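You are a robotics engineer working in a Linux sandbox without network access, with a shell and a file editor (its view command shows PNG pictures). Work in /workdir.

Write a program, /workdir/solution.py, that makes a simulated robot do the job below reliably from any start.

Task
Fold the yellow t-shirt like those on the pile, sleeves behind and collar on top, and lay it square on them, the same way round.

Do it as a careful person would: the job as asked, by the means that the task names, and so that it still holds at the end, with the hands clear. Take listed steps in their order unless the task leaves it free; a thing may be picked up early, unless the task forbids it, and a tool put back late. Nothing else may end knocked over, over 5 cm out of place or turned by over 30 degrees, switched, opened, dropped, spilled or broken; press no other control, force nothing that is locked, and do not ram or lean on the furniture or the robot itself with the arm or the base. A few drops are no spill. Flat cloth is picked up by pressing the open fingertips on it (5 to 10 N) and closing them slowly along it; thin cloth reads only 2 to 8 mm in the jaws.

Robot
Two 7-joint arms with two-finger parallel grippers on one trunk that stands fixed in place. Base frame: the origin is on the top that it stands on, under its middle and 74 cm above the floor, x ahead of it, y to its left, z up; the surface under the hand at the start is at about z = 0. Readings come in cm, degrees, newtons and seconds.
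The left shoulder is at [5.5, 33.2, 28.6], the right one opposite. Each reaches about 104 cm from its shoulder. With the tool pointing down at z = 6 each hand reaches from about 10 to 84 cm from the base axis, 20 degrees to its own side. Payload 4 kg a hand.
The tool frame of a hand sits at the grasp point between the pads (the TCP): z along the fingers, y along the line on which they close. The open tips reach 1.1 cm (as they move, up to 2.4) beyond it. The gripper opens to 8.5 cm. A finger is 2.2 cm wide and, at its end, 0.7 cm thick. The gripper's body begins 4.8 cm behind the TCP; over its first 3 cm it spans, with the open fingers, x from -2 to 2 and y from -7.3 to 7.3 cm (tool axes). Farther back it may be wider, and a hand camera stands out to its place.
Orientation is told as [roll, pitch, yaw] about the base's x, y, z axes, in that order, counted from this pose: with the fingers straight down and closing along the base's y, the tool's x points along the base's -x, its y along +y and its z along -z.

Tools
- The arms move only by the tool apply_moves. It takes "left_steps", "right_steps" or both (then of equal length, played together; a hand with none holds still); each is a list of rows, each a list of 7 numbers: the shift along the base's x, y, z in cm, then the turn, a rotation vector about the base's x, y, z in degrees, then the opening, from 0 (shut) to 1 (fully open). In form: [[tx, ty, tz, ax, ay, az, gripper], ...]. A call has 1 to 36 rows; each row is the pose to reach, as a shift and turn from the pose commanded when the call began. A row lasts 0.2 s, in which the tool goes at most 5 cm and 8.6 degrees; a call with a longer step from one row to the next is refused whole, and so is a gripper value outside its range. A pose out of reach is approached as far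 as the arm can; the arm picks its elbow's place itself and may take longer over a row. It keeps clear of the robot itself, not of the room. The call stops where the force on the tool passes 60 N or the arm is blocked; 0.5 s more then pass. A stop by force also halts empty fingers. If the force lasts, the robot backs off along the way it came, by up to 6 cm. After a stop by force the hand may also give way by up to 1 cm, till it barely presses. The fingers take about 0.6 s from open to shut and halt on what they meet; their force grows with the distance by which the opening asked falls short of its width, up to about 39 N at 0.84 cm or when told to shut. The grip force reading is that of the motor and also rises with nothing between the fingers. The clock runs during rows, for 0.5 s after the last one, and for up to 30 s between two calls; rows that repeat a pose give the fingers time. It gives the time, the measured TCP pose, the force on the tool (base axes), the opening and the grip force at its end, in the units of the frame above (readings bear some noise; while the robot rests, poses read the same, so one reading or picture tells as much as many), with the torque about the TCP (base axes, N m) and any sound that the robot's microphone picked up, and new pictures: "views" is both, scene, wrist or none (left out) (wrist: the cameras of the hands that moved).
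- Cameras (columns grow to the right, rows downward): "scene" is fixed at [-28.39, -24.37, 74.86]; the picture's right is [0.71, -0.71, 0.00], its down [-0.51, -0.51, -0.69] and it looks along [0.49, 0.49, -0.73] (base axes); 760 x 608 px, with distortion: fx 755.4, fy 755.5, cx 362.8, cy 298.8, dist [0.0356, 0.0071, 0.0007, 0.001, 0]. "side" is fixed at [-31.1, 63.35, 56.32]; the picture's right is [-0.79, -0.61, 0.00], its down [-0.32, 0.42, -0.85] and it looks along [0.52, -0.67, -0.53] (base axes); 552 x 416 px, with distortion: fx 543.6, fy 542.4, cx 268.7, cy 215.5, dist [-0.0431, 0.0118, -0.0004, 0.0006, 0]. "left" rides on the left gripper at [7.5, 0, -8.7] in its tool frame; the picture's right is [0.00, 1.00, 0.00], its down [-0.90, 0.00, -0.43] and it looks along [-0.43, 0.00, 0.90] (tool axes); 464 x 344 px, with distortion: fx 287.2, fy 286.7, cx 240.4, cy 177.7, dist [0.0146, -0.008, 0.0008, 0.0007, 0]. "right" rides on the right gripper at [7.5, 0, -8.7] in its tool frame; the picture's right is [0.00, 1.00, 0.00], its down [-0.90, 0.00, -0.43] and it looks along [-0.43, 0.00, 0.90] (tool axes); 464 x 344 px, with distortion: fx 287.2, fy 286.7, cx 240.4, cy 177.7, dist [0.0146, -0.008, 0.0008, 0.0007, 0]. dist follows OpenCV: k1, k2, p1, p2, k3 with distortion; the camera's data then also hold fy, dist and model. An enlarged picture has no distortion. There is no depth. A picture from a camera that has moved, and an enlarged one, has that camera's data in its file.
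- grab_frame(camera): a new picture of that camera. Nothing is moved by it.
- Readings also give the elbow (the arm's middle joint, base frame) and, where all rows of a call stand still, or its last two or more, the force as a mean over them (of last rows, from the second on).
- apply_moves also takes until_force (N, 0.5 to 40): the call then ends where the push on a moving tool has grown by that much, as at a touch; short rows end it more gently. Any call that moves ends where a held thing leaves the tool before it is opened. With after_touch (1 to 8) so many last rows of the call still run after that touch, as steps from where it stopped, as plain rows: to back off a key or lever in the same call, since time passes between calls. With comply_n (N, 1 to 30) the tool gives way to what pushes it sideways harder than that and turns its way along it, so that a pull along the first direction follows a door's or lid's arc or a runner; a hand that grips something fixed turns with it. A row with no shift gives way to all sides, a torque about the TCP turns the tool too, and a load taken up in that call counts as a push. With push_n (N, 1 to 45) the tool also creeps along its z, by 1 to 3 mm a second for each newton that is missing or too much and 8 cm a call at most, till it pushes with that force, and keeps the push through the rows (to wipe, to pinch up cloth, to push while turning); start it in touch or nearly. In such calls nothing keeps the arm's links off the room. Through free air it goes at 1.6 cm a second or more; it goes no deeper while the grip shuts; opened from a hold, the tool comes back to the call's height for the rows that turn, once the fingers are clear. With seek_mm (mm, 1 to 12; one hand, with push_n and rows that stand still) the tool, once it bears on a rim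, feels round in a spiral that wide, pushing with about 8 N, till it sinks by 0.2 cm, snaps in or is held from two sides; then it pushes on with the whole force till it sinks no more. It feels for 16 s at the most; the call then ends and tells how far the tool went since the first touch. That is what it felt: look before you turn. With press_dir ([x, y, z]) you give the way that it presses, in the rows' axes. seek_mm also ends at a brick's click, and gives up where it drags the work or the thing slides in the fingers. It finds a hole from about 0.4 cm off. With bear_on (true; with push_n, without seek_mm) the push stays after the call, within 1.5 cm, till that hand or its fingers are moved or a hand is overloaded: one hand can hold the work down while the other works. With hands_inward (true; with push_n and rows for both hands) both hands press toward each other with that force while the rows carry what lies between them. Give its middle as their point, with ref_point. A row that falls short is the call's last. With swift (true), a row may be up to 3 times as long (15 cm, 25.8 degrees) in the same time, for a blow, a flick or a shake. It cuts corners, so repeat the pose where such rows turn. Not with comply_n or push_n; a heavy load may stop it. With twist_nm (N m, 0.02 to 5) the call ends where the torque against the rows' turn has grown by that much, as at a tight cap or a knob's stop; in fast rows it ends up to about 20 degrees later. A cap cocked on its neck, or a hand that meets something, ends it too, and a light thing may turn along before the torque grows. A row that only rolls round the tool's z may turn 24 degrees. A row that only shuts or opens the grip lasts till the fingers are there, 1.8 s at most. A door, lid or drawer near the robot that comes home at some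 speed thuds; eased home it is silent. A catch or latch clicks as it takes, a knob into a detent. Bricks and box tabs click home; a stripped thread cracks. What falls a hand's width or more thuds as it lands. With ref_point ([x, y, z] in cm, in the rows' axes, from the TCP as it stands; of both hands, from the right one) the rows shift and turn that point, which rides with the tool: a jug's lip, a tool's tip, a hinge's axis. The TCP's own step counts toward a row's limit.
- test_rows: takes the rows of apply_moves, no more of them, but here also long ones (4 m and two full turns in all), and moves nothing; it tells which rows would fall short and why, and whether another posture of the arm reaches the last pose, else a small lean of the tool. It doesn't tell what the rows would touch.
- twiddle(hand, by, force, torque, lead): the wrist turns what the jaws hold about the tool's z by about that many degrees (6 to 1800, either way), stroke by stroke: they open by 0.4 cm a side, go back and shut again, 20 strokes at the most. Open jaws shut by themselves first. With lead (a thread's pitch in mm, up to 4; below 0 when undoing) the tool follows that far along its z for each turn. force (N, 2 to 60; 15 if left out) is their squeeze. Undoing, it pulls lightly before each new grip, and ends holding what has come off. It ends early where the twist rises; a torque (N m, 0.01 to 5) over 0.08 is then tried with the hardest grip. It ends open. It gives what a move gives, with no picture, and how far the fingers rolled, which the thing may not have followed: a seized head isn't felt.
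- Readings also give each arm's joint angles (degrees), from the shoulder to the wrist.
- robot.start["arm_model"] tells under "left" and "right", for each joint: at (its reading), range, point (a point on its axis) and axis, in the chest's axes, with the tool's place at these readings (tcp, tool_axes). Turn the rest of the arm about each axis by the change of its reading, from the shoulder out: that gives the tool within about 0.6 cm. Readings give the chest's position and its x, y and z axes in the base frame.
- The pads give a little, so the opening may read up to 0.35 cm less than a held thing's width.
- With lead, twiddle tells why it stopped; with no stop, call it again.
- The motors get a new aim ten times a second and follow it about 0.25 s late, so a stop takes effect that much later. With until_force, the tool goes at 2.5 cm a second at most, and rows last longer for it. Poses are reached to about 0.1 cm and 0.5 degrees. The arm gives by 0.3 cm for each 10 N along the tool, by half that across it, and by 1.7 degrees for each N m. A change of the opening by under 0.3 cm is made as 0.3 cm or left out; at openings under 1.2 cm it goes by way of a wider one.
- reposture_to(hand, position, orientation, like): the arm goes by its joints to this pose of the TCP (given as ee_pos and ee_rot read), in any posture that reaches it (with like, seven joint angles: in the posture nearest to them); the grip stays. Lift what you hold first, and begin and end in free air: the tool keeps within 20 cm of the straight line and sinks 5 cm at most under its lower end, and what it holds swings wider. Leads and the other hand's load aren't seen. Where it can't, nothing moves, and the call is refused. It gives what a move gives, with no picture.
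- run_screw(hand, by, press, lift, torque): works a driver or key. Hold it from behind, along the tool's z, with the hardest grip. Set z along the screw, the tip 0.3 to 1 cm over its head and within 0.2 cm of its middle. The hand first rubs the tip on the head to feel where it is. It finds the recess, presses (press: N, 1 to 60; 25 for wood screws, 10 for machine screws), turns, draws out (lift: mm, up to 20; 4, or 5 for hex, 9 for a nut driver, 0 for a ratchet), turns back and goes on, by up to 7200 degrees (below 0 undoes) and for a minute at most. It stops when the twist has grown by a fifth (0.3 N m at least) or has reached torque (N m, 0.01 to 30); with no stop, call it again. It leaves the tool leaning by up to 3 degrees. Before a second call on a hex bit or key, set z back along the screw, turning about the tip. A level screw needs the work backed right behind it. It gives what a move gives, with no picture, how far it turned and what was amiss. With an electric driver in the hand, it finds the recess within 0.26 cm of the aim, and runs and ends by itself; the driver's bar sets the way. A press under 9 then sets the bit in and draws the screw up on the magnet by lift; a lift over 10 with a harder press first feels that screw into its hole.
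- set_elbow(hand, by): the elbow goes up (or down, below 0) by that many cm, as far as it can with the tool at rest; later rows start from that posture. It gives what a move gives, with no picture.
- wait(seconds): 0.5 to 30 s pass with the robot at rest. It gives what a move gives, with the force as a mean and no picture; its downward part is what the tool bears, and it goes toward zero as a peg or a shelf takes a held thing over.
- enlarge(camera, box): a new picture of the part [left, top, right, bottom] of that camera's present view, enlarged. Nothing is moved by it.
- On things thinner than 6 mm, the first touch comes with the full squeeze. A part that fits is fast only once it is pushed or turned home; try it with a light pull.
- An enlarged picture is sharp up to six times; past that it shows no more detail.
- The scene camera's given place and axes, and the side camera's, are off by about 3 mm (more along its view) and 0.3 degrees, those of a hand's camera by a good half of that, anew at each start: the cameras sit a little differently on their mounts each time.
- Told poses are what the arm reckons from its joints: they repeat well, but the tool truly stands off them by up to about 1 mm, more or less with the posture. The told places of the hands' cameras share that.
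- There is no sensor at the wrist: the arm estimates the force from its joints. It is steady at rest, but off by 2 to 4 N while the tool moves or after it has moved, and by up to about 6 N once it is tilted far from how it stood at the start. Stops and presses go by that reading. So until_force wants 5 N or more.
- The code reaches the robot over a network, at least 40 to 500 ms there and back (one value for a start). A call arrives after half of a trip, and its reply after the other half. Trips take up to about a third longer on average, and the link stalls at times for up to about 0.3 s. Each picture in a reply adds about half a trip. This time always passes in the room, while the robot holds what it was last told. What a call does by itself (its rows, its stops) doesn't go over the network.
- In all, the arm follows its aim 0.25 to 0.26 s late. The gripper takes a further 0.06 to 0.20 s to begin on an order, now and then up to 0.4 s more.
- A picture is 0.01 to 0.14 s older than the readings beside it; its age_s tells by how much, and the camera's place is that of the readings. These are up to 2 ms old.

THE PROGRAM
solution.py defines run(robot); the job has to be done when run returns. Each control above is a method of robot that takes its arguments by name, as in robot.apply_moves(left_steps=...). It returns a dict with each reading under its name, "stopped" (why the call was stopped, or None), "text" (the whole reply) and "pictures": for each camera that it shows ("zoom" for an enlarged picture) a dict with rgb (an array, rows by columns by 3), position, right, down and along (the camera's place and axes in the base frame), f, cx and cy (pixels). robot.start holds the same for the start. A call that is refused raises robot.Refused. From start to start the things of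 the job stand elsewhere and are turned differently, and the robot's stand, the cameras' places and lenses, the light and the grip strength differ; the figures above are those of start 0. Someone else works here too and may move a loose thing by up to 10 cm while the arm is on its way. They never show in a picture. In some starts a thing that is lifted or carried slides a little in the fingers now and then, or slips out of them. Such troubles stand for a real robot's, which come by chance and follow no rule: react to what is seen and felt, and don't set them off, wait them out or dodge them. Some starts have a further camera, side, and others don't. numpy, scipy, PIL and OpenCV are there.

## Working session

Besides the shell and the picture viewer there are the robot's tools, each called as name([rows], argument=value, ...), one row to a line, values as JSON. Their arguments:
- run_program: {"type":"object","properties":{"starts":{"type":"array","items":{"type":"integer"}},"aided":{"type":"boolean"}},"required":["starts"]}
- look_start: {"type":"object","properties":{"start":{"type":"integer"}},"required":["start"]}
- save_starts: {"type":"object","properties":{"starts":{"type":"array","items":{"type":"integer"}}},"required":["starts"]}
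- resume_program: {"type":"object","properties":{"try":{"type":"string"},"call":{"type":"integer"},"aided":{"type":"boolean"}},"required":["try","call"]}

Start 0 reads:
t: 0.0
left_ee_pos: [21.62, 30.8, 34.07]
left_ee_rot: [-0.1, 0.0, 0.1]
left_contact_force: [0.0, 0.0, 0.0]
left_ft_torque: [0.0, 0.0, 0.0]
left_opening: 8.51
left_finger_force: 0.1
left_joint angles: [-70.0, -33.8, -33.2, 115.7, -17.8, 93.4, -139.7]
left_elbow: [-2.69, 10.99, 63.4]
right_ee_pos: [36.91, 7.47, 28.96]
right_ee_rot: [0.0, 0.0, 0.0]
right_contact_force: [0.0, 0.0, 0.0]
right_ft_torque: [0.0, 0.0, 0.0]
right_opening: 8.51
right_finger_force: 0.0
right_joint angles: [53.3, 28.3, 1.4, 72.1, -0.7, 79.6, 128.0]
right_elbow: [18.42, -17.29, 65.6]
chest position: [0.0, -0.02, 28.58]
chest axes: [[1.0, 0.0, 0.0], [0.0, 1.0, 0.0], [0.0, 0.0, 1.0]]
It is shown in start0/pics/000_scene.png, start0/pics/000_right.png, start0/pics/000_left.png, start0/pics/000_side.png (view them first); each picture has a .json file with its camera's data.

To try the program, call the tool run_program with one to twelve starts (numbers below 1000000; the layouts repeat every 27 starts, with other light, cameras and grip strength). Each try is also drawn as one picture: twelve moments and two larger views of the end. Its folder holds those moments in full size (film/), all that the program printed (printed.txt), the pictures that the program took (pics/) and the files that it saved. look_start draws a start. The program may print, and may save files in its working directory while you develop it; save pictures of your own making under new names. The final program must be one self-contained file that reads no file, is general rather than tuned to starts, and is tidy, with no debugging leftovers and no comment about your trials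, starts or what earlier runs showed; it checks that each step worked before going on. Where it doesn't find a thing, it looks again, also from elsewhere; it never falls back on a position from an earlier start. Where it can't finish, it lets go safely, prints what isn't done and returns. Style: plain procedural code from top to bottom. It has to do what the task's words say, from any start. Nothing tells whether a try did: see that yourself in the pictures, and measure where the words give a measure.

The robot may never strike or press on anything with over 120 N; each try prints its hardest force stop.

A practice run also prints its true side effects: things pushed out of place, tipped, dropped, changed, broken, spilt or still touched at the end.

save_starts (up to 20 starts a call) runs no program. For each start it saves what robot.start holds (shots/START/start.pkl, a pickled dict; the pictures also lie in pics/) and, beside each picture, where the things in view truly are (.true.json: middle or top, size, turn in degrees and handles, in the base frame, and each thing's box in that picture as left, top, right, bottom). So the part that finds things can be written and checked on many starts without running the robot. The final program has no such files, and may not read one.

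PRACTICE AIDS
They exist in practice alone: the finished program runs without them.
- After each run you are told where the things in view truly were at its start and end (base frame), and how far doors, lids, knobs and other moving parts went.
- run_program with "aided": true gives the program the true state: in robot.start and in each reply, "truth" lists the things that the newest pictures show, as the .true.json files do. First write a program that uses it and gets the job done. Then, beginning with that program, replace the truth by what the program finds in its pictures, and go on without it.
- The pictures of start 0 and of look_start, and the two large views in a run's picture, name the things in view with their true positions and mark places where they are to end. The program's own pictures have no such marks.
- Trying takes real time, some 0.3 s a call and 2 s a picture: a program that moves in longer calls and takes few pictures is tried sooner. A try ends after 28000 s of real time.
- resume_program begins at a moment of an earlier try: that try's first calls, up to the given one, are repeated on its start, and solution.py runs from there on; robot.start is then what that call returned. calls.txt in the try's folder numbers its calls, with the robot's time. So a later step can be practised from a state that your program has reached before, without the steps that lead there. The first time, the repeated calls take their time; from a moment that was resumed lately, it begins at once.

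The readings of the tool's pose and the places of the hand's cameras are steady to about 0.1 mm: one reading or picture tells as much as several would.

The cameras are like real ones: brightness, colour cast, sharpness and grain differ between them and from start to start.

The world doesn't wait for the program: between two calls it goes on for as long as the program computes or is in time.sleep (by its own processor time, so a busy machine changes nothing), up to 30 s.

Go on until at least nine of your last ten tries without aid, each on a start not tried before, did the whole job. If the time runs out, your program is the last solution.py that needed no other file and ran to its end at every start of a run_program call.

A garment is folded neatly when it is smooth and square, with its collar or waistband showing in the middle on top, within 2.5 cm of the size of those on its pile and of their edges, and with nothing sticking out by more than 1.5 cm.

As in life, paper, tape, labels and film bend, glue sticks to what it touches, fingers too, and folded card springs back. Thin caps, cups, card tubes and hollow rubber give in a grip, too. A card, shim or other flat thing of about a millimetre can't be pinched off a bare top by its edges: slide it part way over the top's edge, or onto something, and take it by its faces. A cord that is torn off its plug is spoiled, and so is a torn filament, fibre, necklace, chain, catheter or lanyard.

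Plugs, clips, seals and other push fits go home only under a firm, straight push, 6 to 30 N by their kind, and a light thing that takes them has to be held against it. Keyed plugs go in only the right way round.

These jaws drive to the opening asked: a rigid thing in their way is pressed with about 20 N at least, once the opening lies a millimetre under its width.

```bash
cd /workdir; ls -laR . | head -50; cat start0/pics/*.json; nproc; free -g; python3 -c "import numpy, scipy, cv2, PIL; print(numpy.__version__, scipy.__version__, cv2.__version__, PIL.__version__)"
```

```text
.:
total 16
drwxr-xr-x  4 agent agent 4096 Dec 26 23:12 .
drwxr-xr-x 22 root  root  4096 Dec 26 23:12 ..
drwxr-xr-x  2 agent agent 4096 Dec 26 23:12 pics
drwxr-xr-x  3 agent agent 4096 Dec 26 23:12 start0

./pics:
total 8
drwxr-xr-x 2 agent agent 4096 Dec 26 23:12 .
drwxr-xr-x 4 agent agent 4096 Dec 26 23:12 ..

./start0:
total 12
drwxr-xr-x 3 agent agent 4096 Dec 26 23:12 .
drwxr-xr-x 4 agent agent 4096 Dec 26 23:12 ..
drwxr-xr-x 2 agent agent 4096 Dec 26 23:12 pics

./start0/pics:
total 1256
drwxr-xr-x 2 agent agent   4096 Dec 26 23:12 .
drwxr-xr-x 3 agent agent   4096 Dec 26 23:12 ..
-rw-r--r-- 1 agent agent    271 Jan  1  1970 000_left.json
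-rw-r--r-- 1 agent agent 216319 Jan  1  1970 000_left.png
-rw-r--r-- 1 agent agent    264 Jan  1  1970 000_right.json
-rw-r--r-- 1 agent agent 218969 Jan  1  1970 000_right.png
-rw-r--r-- 1 agent agent    272 Jan  1  1970 000_scene.json
-rw-r--r-- 1 agent agent 557305 Jan  1  1970 000_scene.png
-rw-r--r-- 1 agent agent    275 Jan  1  1970 000_side.json
-rw-r--r-- 1 agent agent 260479 Jan  1  1970 000_side.png
{"position": [13.97, 30.72, 42.73], "right": [-0.0008, 1.0, -0.0011], "down": [0.9019, 0.0013, 0.4321], "along": [0.4321, -0.0006, -0.9019], "f": 287.2, "cx": 240.4, "cy": 177.7, "fy": 286.7, "dist": [0.0146, -0.008, 0.0008, 0.0007, 0], "model": "radial", "age_s": 0.017}{"position": [29.4, 7.38, 37.7], "right": [0.0012, 1.0, 0.0], "down": [0.9019, -0.0012, 0.4319], "along": [0.4319, -0.0005, -0.9019], "f": 287.2, "cx": 240.4, "cy": 177.7, "fy": 286.7, "dist": [0.0146, -0.008, 0.0008, 0.0007, 0], "model": "radial", "age_s": 0.048}{"position": [-28.39, -24.37, 74.86], "right": [0.7063, -0.7079, 0.0], "down": [-0.5141, -0.513, -0.6874], "along": [0.4866, 0.4856, -0.7262], "f": 755.4, "cx": 362.8, "cy": 298.8, "fy": 755.5, "dist": [0.0356, 0.0071, 0.0007, 0.001, 0], "model": "radial", "age_s": 0.104}{"position": [-31.1, 63.35, 56.32], "right": [-0.7887, -0.6148, 0.0], "down": [-0.3247, 0.4165, -0.8492], "along": [0.5221, -0.6697, -0.5281], "f": 543.6, "cx": 268.7, "cy": 215.5, "fy": 542.4, "dist": [-0.0431, 0.0118, -0.0004, 0.0006, 0], "model": "radial", "age_s": 0.079}2
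               total        used        free      shared  buff/cache   available
Mem:               3           0           3           0           0           3
Swap:              0           0           0
2.3.5 1.16.1 4.12.0 12.3.0
```

View /workdir/start0/pics/000_scene.png

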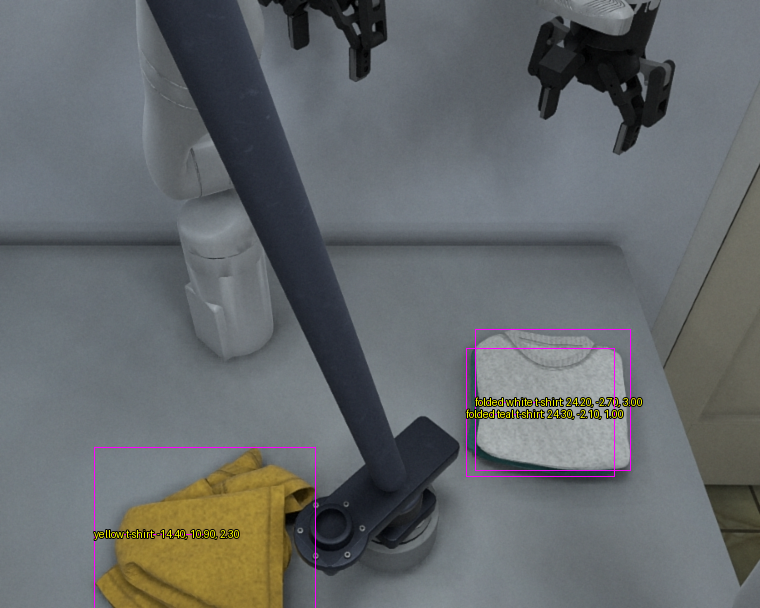

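View /workdir/start0/pics/000_right.png

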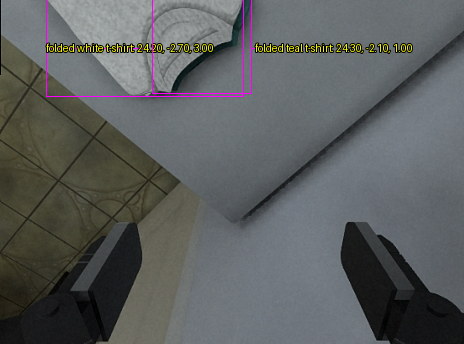

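View /workdir/start0/pics/000_left.png

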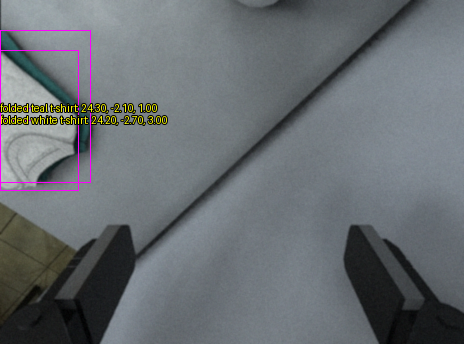

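View /workdir/start0/pics/000_side.png

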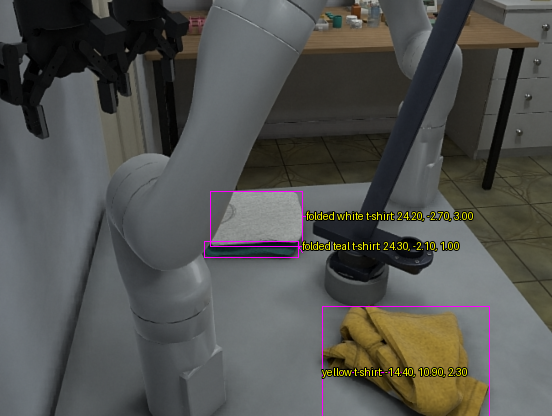

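save_starts(starts=[0,1,2,3,4,5,6,7,8,9,10,11,12,13,14,15,16,17,18,19])

```text
shots/0: start.pkl, pics/000_scene.true.json, pics/000_right.true.json, pics/000_left.true.json, pics/000_side.true.json
shots/1: start.pkl, pics/000_scene.true.json, pics/000_right.true.json, pics/000_left.true.json, pics/000_side.true.json
shots/2: start.pkl, pics/000_scene.true.json, pics/000_right.true.json, pics/000_left.true.json, pics/000_side.true.json
shots/3: start.pkl, pics/000_scene.true.json, pics/000_right.true.json, pics/000_left.true.json, pics/000_side.true.json
shots/4: start.pkl, pics/000_scene.true.json, pics/000_right.true.json, pics/000_left.true.json, pics/000_side.true.json
shots/5: start.pkl, pics/000_scene.true.json, pics/000_right.true.json, pics/000_left.true.json, pics/000_side.true.json
shots/6: start.pkl, pics/000_scene.true.json, pics/000_right.true.json, pics/000_left.true.json, pics/000_side.true.json
shots/7: start.pkl, pics/000_scene.true.json, pics/000_right.true.json, pics/000_left.true.json, pics/000_side.true.json
shots/8: start.pkl, pics/000_scene.true.json, pics/000_right.true.json, pics/000_left.true.json, pics/000_side.true.json
shots/9: start.pkl, pics/000_scene.true.json, pics/000_right.true.json, pics/000_left.true.json, pics/000_side.true.json
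shots/10: start.pkl, pics/000_scene.true.json, pics/000_right.true.json, pics/000_left.true.json, pics/000_side.true.json
shots/11: start.pkl, pics/000_scene.true.json, pics/000_right.true.json, pics/000_left.true.json, pics/000_side.true.json
shots/12: start.pkl, pics/000_scene.true.json, pics/000_right.true.json, pics/000_left.true.json, pics/000_side.true.json
shots/13: start.pkl, pics/000_scene.true.json, pics/000_right.true.json, pics/000_left.true.json, pics/000_side.true.json
shots/14: start.pkl, pics/000_scene.true.json, pics/000_right.true.json, pics/000_left.true.json, pics/000_side.true.json
shots/15: start.pkl, pics/000_scene.true.json, pics/000_right.true.json, pics/000_left.true.json, pics/000_side.true.json
shots/16: start.pkl, pics/000_scene.true.json, pics/000_right.true.json, pics/000_left.true.json, pics/000_side.true.json
shots/17: start.pkl, pics/000_scene.true.json, pics/000_right.true.json, pics/000_left.true.json, pics/000_side.true.json
shots/18: start.pkl, pics/000_scene.true.json, pics/000_right.true.json, pics/000_left.true.json, pics/000_side.true.json
shots/19: start.pkl, pics/000_scene.true.json, pics/000_right.true.json, pics/000_left.true.json, pics/000_side.true.json
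```

save_starts(starts=[20,21,22,23,24,25,26])

```text
shots/20: start.pkl, pics/000_scene.true.json, pics/000_right.true.json, pics/000_left.true.json, pics/000_side.true.json
shots/21: start.pkl, pics/000_scene.true.json, pics/000_right.true.json, pics/000_left.true.json, pics/000_side.true.json
shots/22: start.pkl, pics/000_scene.true.json, pics/000_right.true.json, pics/000_left.true.json, pics/000_side.true.json
shots/23: start.pkl, pics/000_scene.true.json, pics/000_right.true.json, pics/000_left.true.json, pics/000_side.true.json
shots/24: start.pkl, pics/000_scene.true.json, pics/000_right.true.json, pics/000_left.true.json, pics/000_side.true.json
shots/25: start.pkl, pics/000_scene.true.json, pics/000_right.true.json, pics/000_left.true.json, pics/000_side.true.json
shots/26: start.pkl, pics/000_scene.true.json, pics/000_right.true.json, pics/000_left.true.json, pics/000_side.true.json
```

```bash
cd /workdir; cat shots/0/pics/000_scene.true.json; echo; python3 -c "
import pickle,pprint
import numpy as np
s=pickle.load(open('shots/0/start.pkl','rb'))
for k,v in s.items():
    if k=='pictures':
        for c,p in v.items():
            print(c,{a:(b if a!='rgb' else b.shape) for a,b in p.items()})
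    else: print(k,':',v)
"
mkdir -p dev
python3 -c "
from PIL import Image, ImageDraw
for cam,nm in (('scene','a'),('side','b')):
  for part in range(2):
    ims=[]
    for i in range(part*14,min(27,part*14+14)):
        try: im=Image.open(f'shots/{i}/pics/000_{cam}.png').convert('RGB').resize((400,320))
        except Exception as e: im=Image.new('RGB',(400,320))
        ImageDraw.Draw(im).text((5,5),str(i),fill=(255,0,0)); ims.append(im)
    M=Image.new('RGB',(1600,1280))
    for k,im in enumerate(ims): M.paste(im,(400*(k%4),320*(k//4)))
    M.save(f'dev/m_{nm}{part}.png')
"
```

```text
{"time_s": 0.0, "things": [{"name": "yellow t-shirt", "centre": [-14.4, 10.9, 2.3], "corners": [[-17.2, -0.6, 0.4], [-3.5, 7.7, 2.3], [-4.4, 16.9, 1.3], [-25.2, 16.3, 0.5]], "top_z": 6.0, "own_corners": [[-19.4, 3.3, 0.2], [-10.3, 4.0, 1.5], [-4.3, 8.4, 1.1], [-23.9, 15.8, 0.1]], "lies_open": 0.24, "neck": [-4.3, 16.0, 1.4], "box": [94, 447, 315, 619]}, {"name": "folded white t-shirt", "centre": [24.2, -2.7, 3.0], "size": [18.0, 19.9, 2.0], "yaw": -53.0, "tilt": 0, "foot_top_z": [2.0, 4.1], "box": [475, 329, 630, 470]}, {"name": "folded teal t-shirt", "centre": [24.3, -2.1, 1.0], "size": [18.0, 19.9, 2.0], "yaw": -55.0, "tilt": 0, "foot_top_z": [-0.2, 2.2], "box": [466, 348, 614, 476]}]}
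stopped : None
text : t: 0.0
left_ee_pos: [21.62, 30.8, 34.07]
left_ee_rot: [-0.1, 0.0, 0.1]
left_contact_force: [0.0, 0.0, 0.0]
left_ft_torque: [0.0, 0.0, 0.0]
left_opening: 8.51
left_finger_force: 0.1
left_joint angles: [-70.0, -33.8, -33.2, 115.7, -17.8, 93.4, -139.7]
left_elbow: [-2.69, 10.99, 63.4]
right_ee_pos: [36.91, 7.47, 28.96]
right_ee_rot: [0.0, 0.0, 0.0]
right_contact_force: [0.0, 0.0, 0.0]
right_ft_torque: [0.0, 0.0, 0.0]
right_opening: 8.51
right_finger_force: 0.0
right_joint angles: [53.3, 28.3, 1.4, 72.1, -0.7, 79.6, 128.0]
right_elbow: [18.42, -17.29, 65.6]
chest position: [0.0, -0.02, 28.58]
chest axes: [[1.0, 0.0, 0.0], [0.0, 1.0, 0.0], [0.0, 0.0, 1.0]]
t : 0.0
left_ee_pos : [21.62, 30.8, 34.07]
left_ee_rot : [-0.1, 0.0, 0.1]
left_contact_force : [0.0, 0.0, 0.0]
left_ft_torque : [0.0, 0.0, 0.0]
left_opening : 8.51
left_finger_force : 0.1
left_joint angles : [-70.0, -33.8, -33.2, 115.7, -17.8, 93.4, -139.7]
left_elbow : [-2.69, 10.99, 63.4]
right_ee_pos : [36.91, 7.47, 28.96]
right_ee_rot : [0.0, 0.0, 0.0]
right_contact_force : [0.0, 0.0, 0.0]
right_ft_torque : [0.0, 0.0, 0.0]
right_opening : 8.51
right_finger_force : 0.0
right_joint angles : [53.3, 28.3, 1.4, 72.1, -0.7, 79.6, 128.0]
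right_elbow : [18.42, -17.29, 65.6]
chest position : [0.0, -0.02, 28.58]
chest axes : [[1.0, 0.0, 0.0], [0.0, 1.0, 0.0], [0.0, 0.0, 1.0]]
scene {'position': array([-28.39, -24.37,  74.86]), 'right': array([ 0.7063, -0.7079,  0.    ]), 'down': array([-0.5141, -0.513 , -0.6874]), 'along': array([ 0.4866,  0.4856, -0.7262]), 'f': 755.4, 'cx': 362.8, 'cy': 298.8, 'fy': 755.5, 'dist': array([0.0356, 0.0071, 0.0007, 0.001 , 0.    ]), 'model': 'radial', 'age_s': 0.104, 'rgb': (608, 760, 3)}
right {'position': array([29.4 ,  7.38, 37.7 ]), 'right': array([0.0012, 1.    , 0.    ]), 'down': array([ 0.9019, -0.0012,  0.4319]), 'along': array([ 4.319e-01, -5.000e-04, -9.019e-01]), 'f': 287.2, 'cx': 240.4, 'cy': 177.7, 'fy': 286.7, 'dist': array([ 0.0146, -0.008 ,  0.0008,  0.0007,  0.    ]), 'model': 'radial', 'age_s': 0.048, 'rgb': (344, 464, 3)}
left {'position': array([13.97, 30.72, 42.73]), 'right': array([-8.0e-04,  1.0e+00, -1.1e-03]), 'down': array([0.9019, 0.0013, 0.4321]), 'along': array([ 4.321e-01, -6.000e-04, -9.019e-01]), 'f': 287.2, 'cx': 240.4, 'cy': 177.7, 'fy': 286.7, 'dist': array([ 0.0146, -0.008 ,  0.0008,  0.0007,  0.    ]), 'model': 'radial', 'age_s': 0.017, 'rgb': (344, 464, 3)}
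side {'position': array([-31.1 ,  63.35,  56.32]), 'right': array([-0.7887, -0.6148,  0.    ]), 'down': array([-0.3247,  0.4165, -0.8492]), 'along': array([ 0.5221, -0.6697, -0.5281]), 'f': 543.6, 'cx': 268.7, 'cy': 215.5, 'fy': 542.4, 'dist': array([-0.0431,  0.0118, -0.0004,  0.0006,  0.    ]), 'model': 'radial', 'age_s': 0.079, 'rgb': (416, 552, 3)}
arm_model : {'left': {'at': [-70.02, -33.79, -33.17, 115.68, -17.8, 93.43, -139.69], 'range': [[-175.0, 175.0], [-126.0, 126.0], [-175.0, 175.0], [2.0, 145.0], [-175.0, 175.0], [-117.0, 117.0], [-175.0, 175.0]], 'point': [[6.0, 33.0, -12.83], [5.49, 33.18, 0.0], [0.9, 22.41, 17.49], [-2.7, 10.96, 34.78], [13.55, 23.99, 35.82], [21.61, 30.83, 36.45], [21.62, 30.8, 19.71]], 'axis': [[0.0, 0.0, -1.0], [-0.9398, 0.3417, 0.0], [-0.19, -0.5226, 0.8311], [-0.6313, 0.7134, 0.3042], [0.76, 0.6472, 0.0594], [-0.6483, 0.7614, -0.001], [0.0003, -0.001, -1.0]], 'slides': [False, False, False, False, False, False, False], 'tcp': [21.63, 30.79, 5.5], 'tool_axes': [[-1.0, -0.0018, -0.0003], [-0.0018, 1.0, -0.001], [0.0003, -0.001, -1.0]]}, 'right': {'at': [53.3, 28.31, 1.39, 72.12, -0.66, 79.57, 128.01], 'range': [[-175.0, 175.0], [-126.0, 126.0], [-175.0, 175.0], [2.0, 145.0], [-175.0, 175.0], [-117.0, 117.0], [-175.0, 175.0]], 'point': [[6.0, -33.0, -12.83], [6.43, -33.32, 0.0], [12.9, -25.7, 18.52], [18.36, -17.31, 37.04], [30.49, -0.77, 33.26], [36.9, 7.44, 31.34], [36.89, 7.45, 14.6]], 'axis': [[0.0, 0.0, 1.0], [-0.8018, 0.5976, 0.0], [-0.2834, -0.3803, -0.8804], [-0.7888, 0.6145, -0.0115], [-0.606, -0.7746, 0.181], [-0.7876, 0.6162, -0.0001], [-0.0001, 0.0, 1.0]], 'slides': [False, False, False, False, False, False, False], 'tcp': [36.89, 7.45, 0.39], 'tool_axes': [[-1.0, 0.0004, -0.0001], [0.0004, 1.0, 0.0], [0.0001, 0.0, -1.0]]}}
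```

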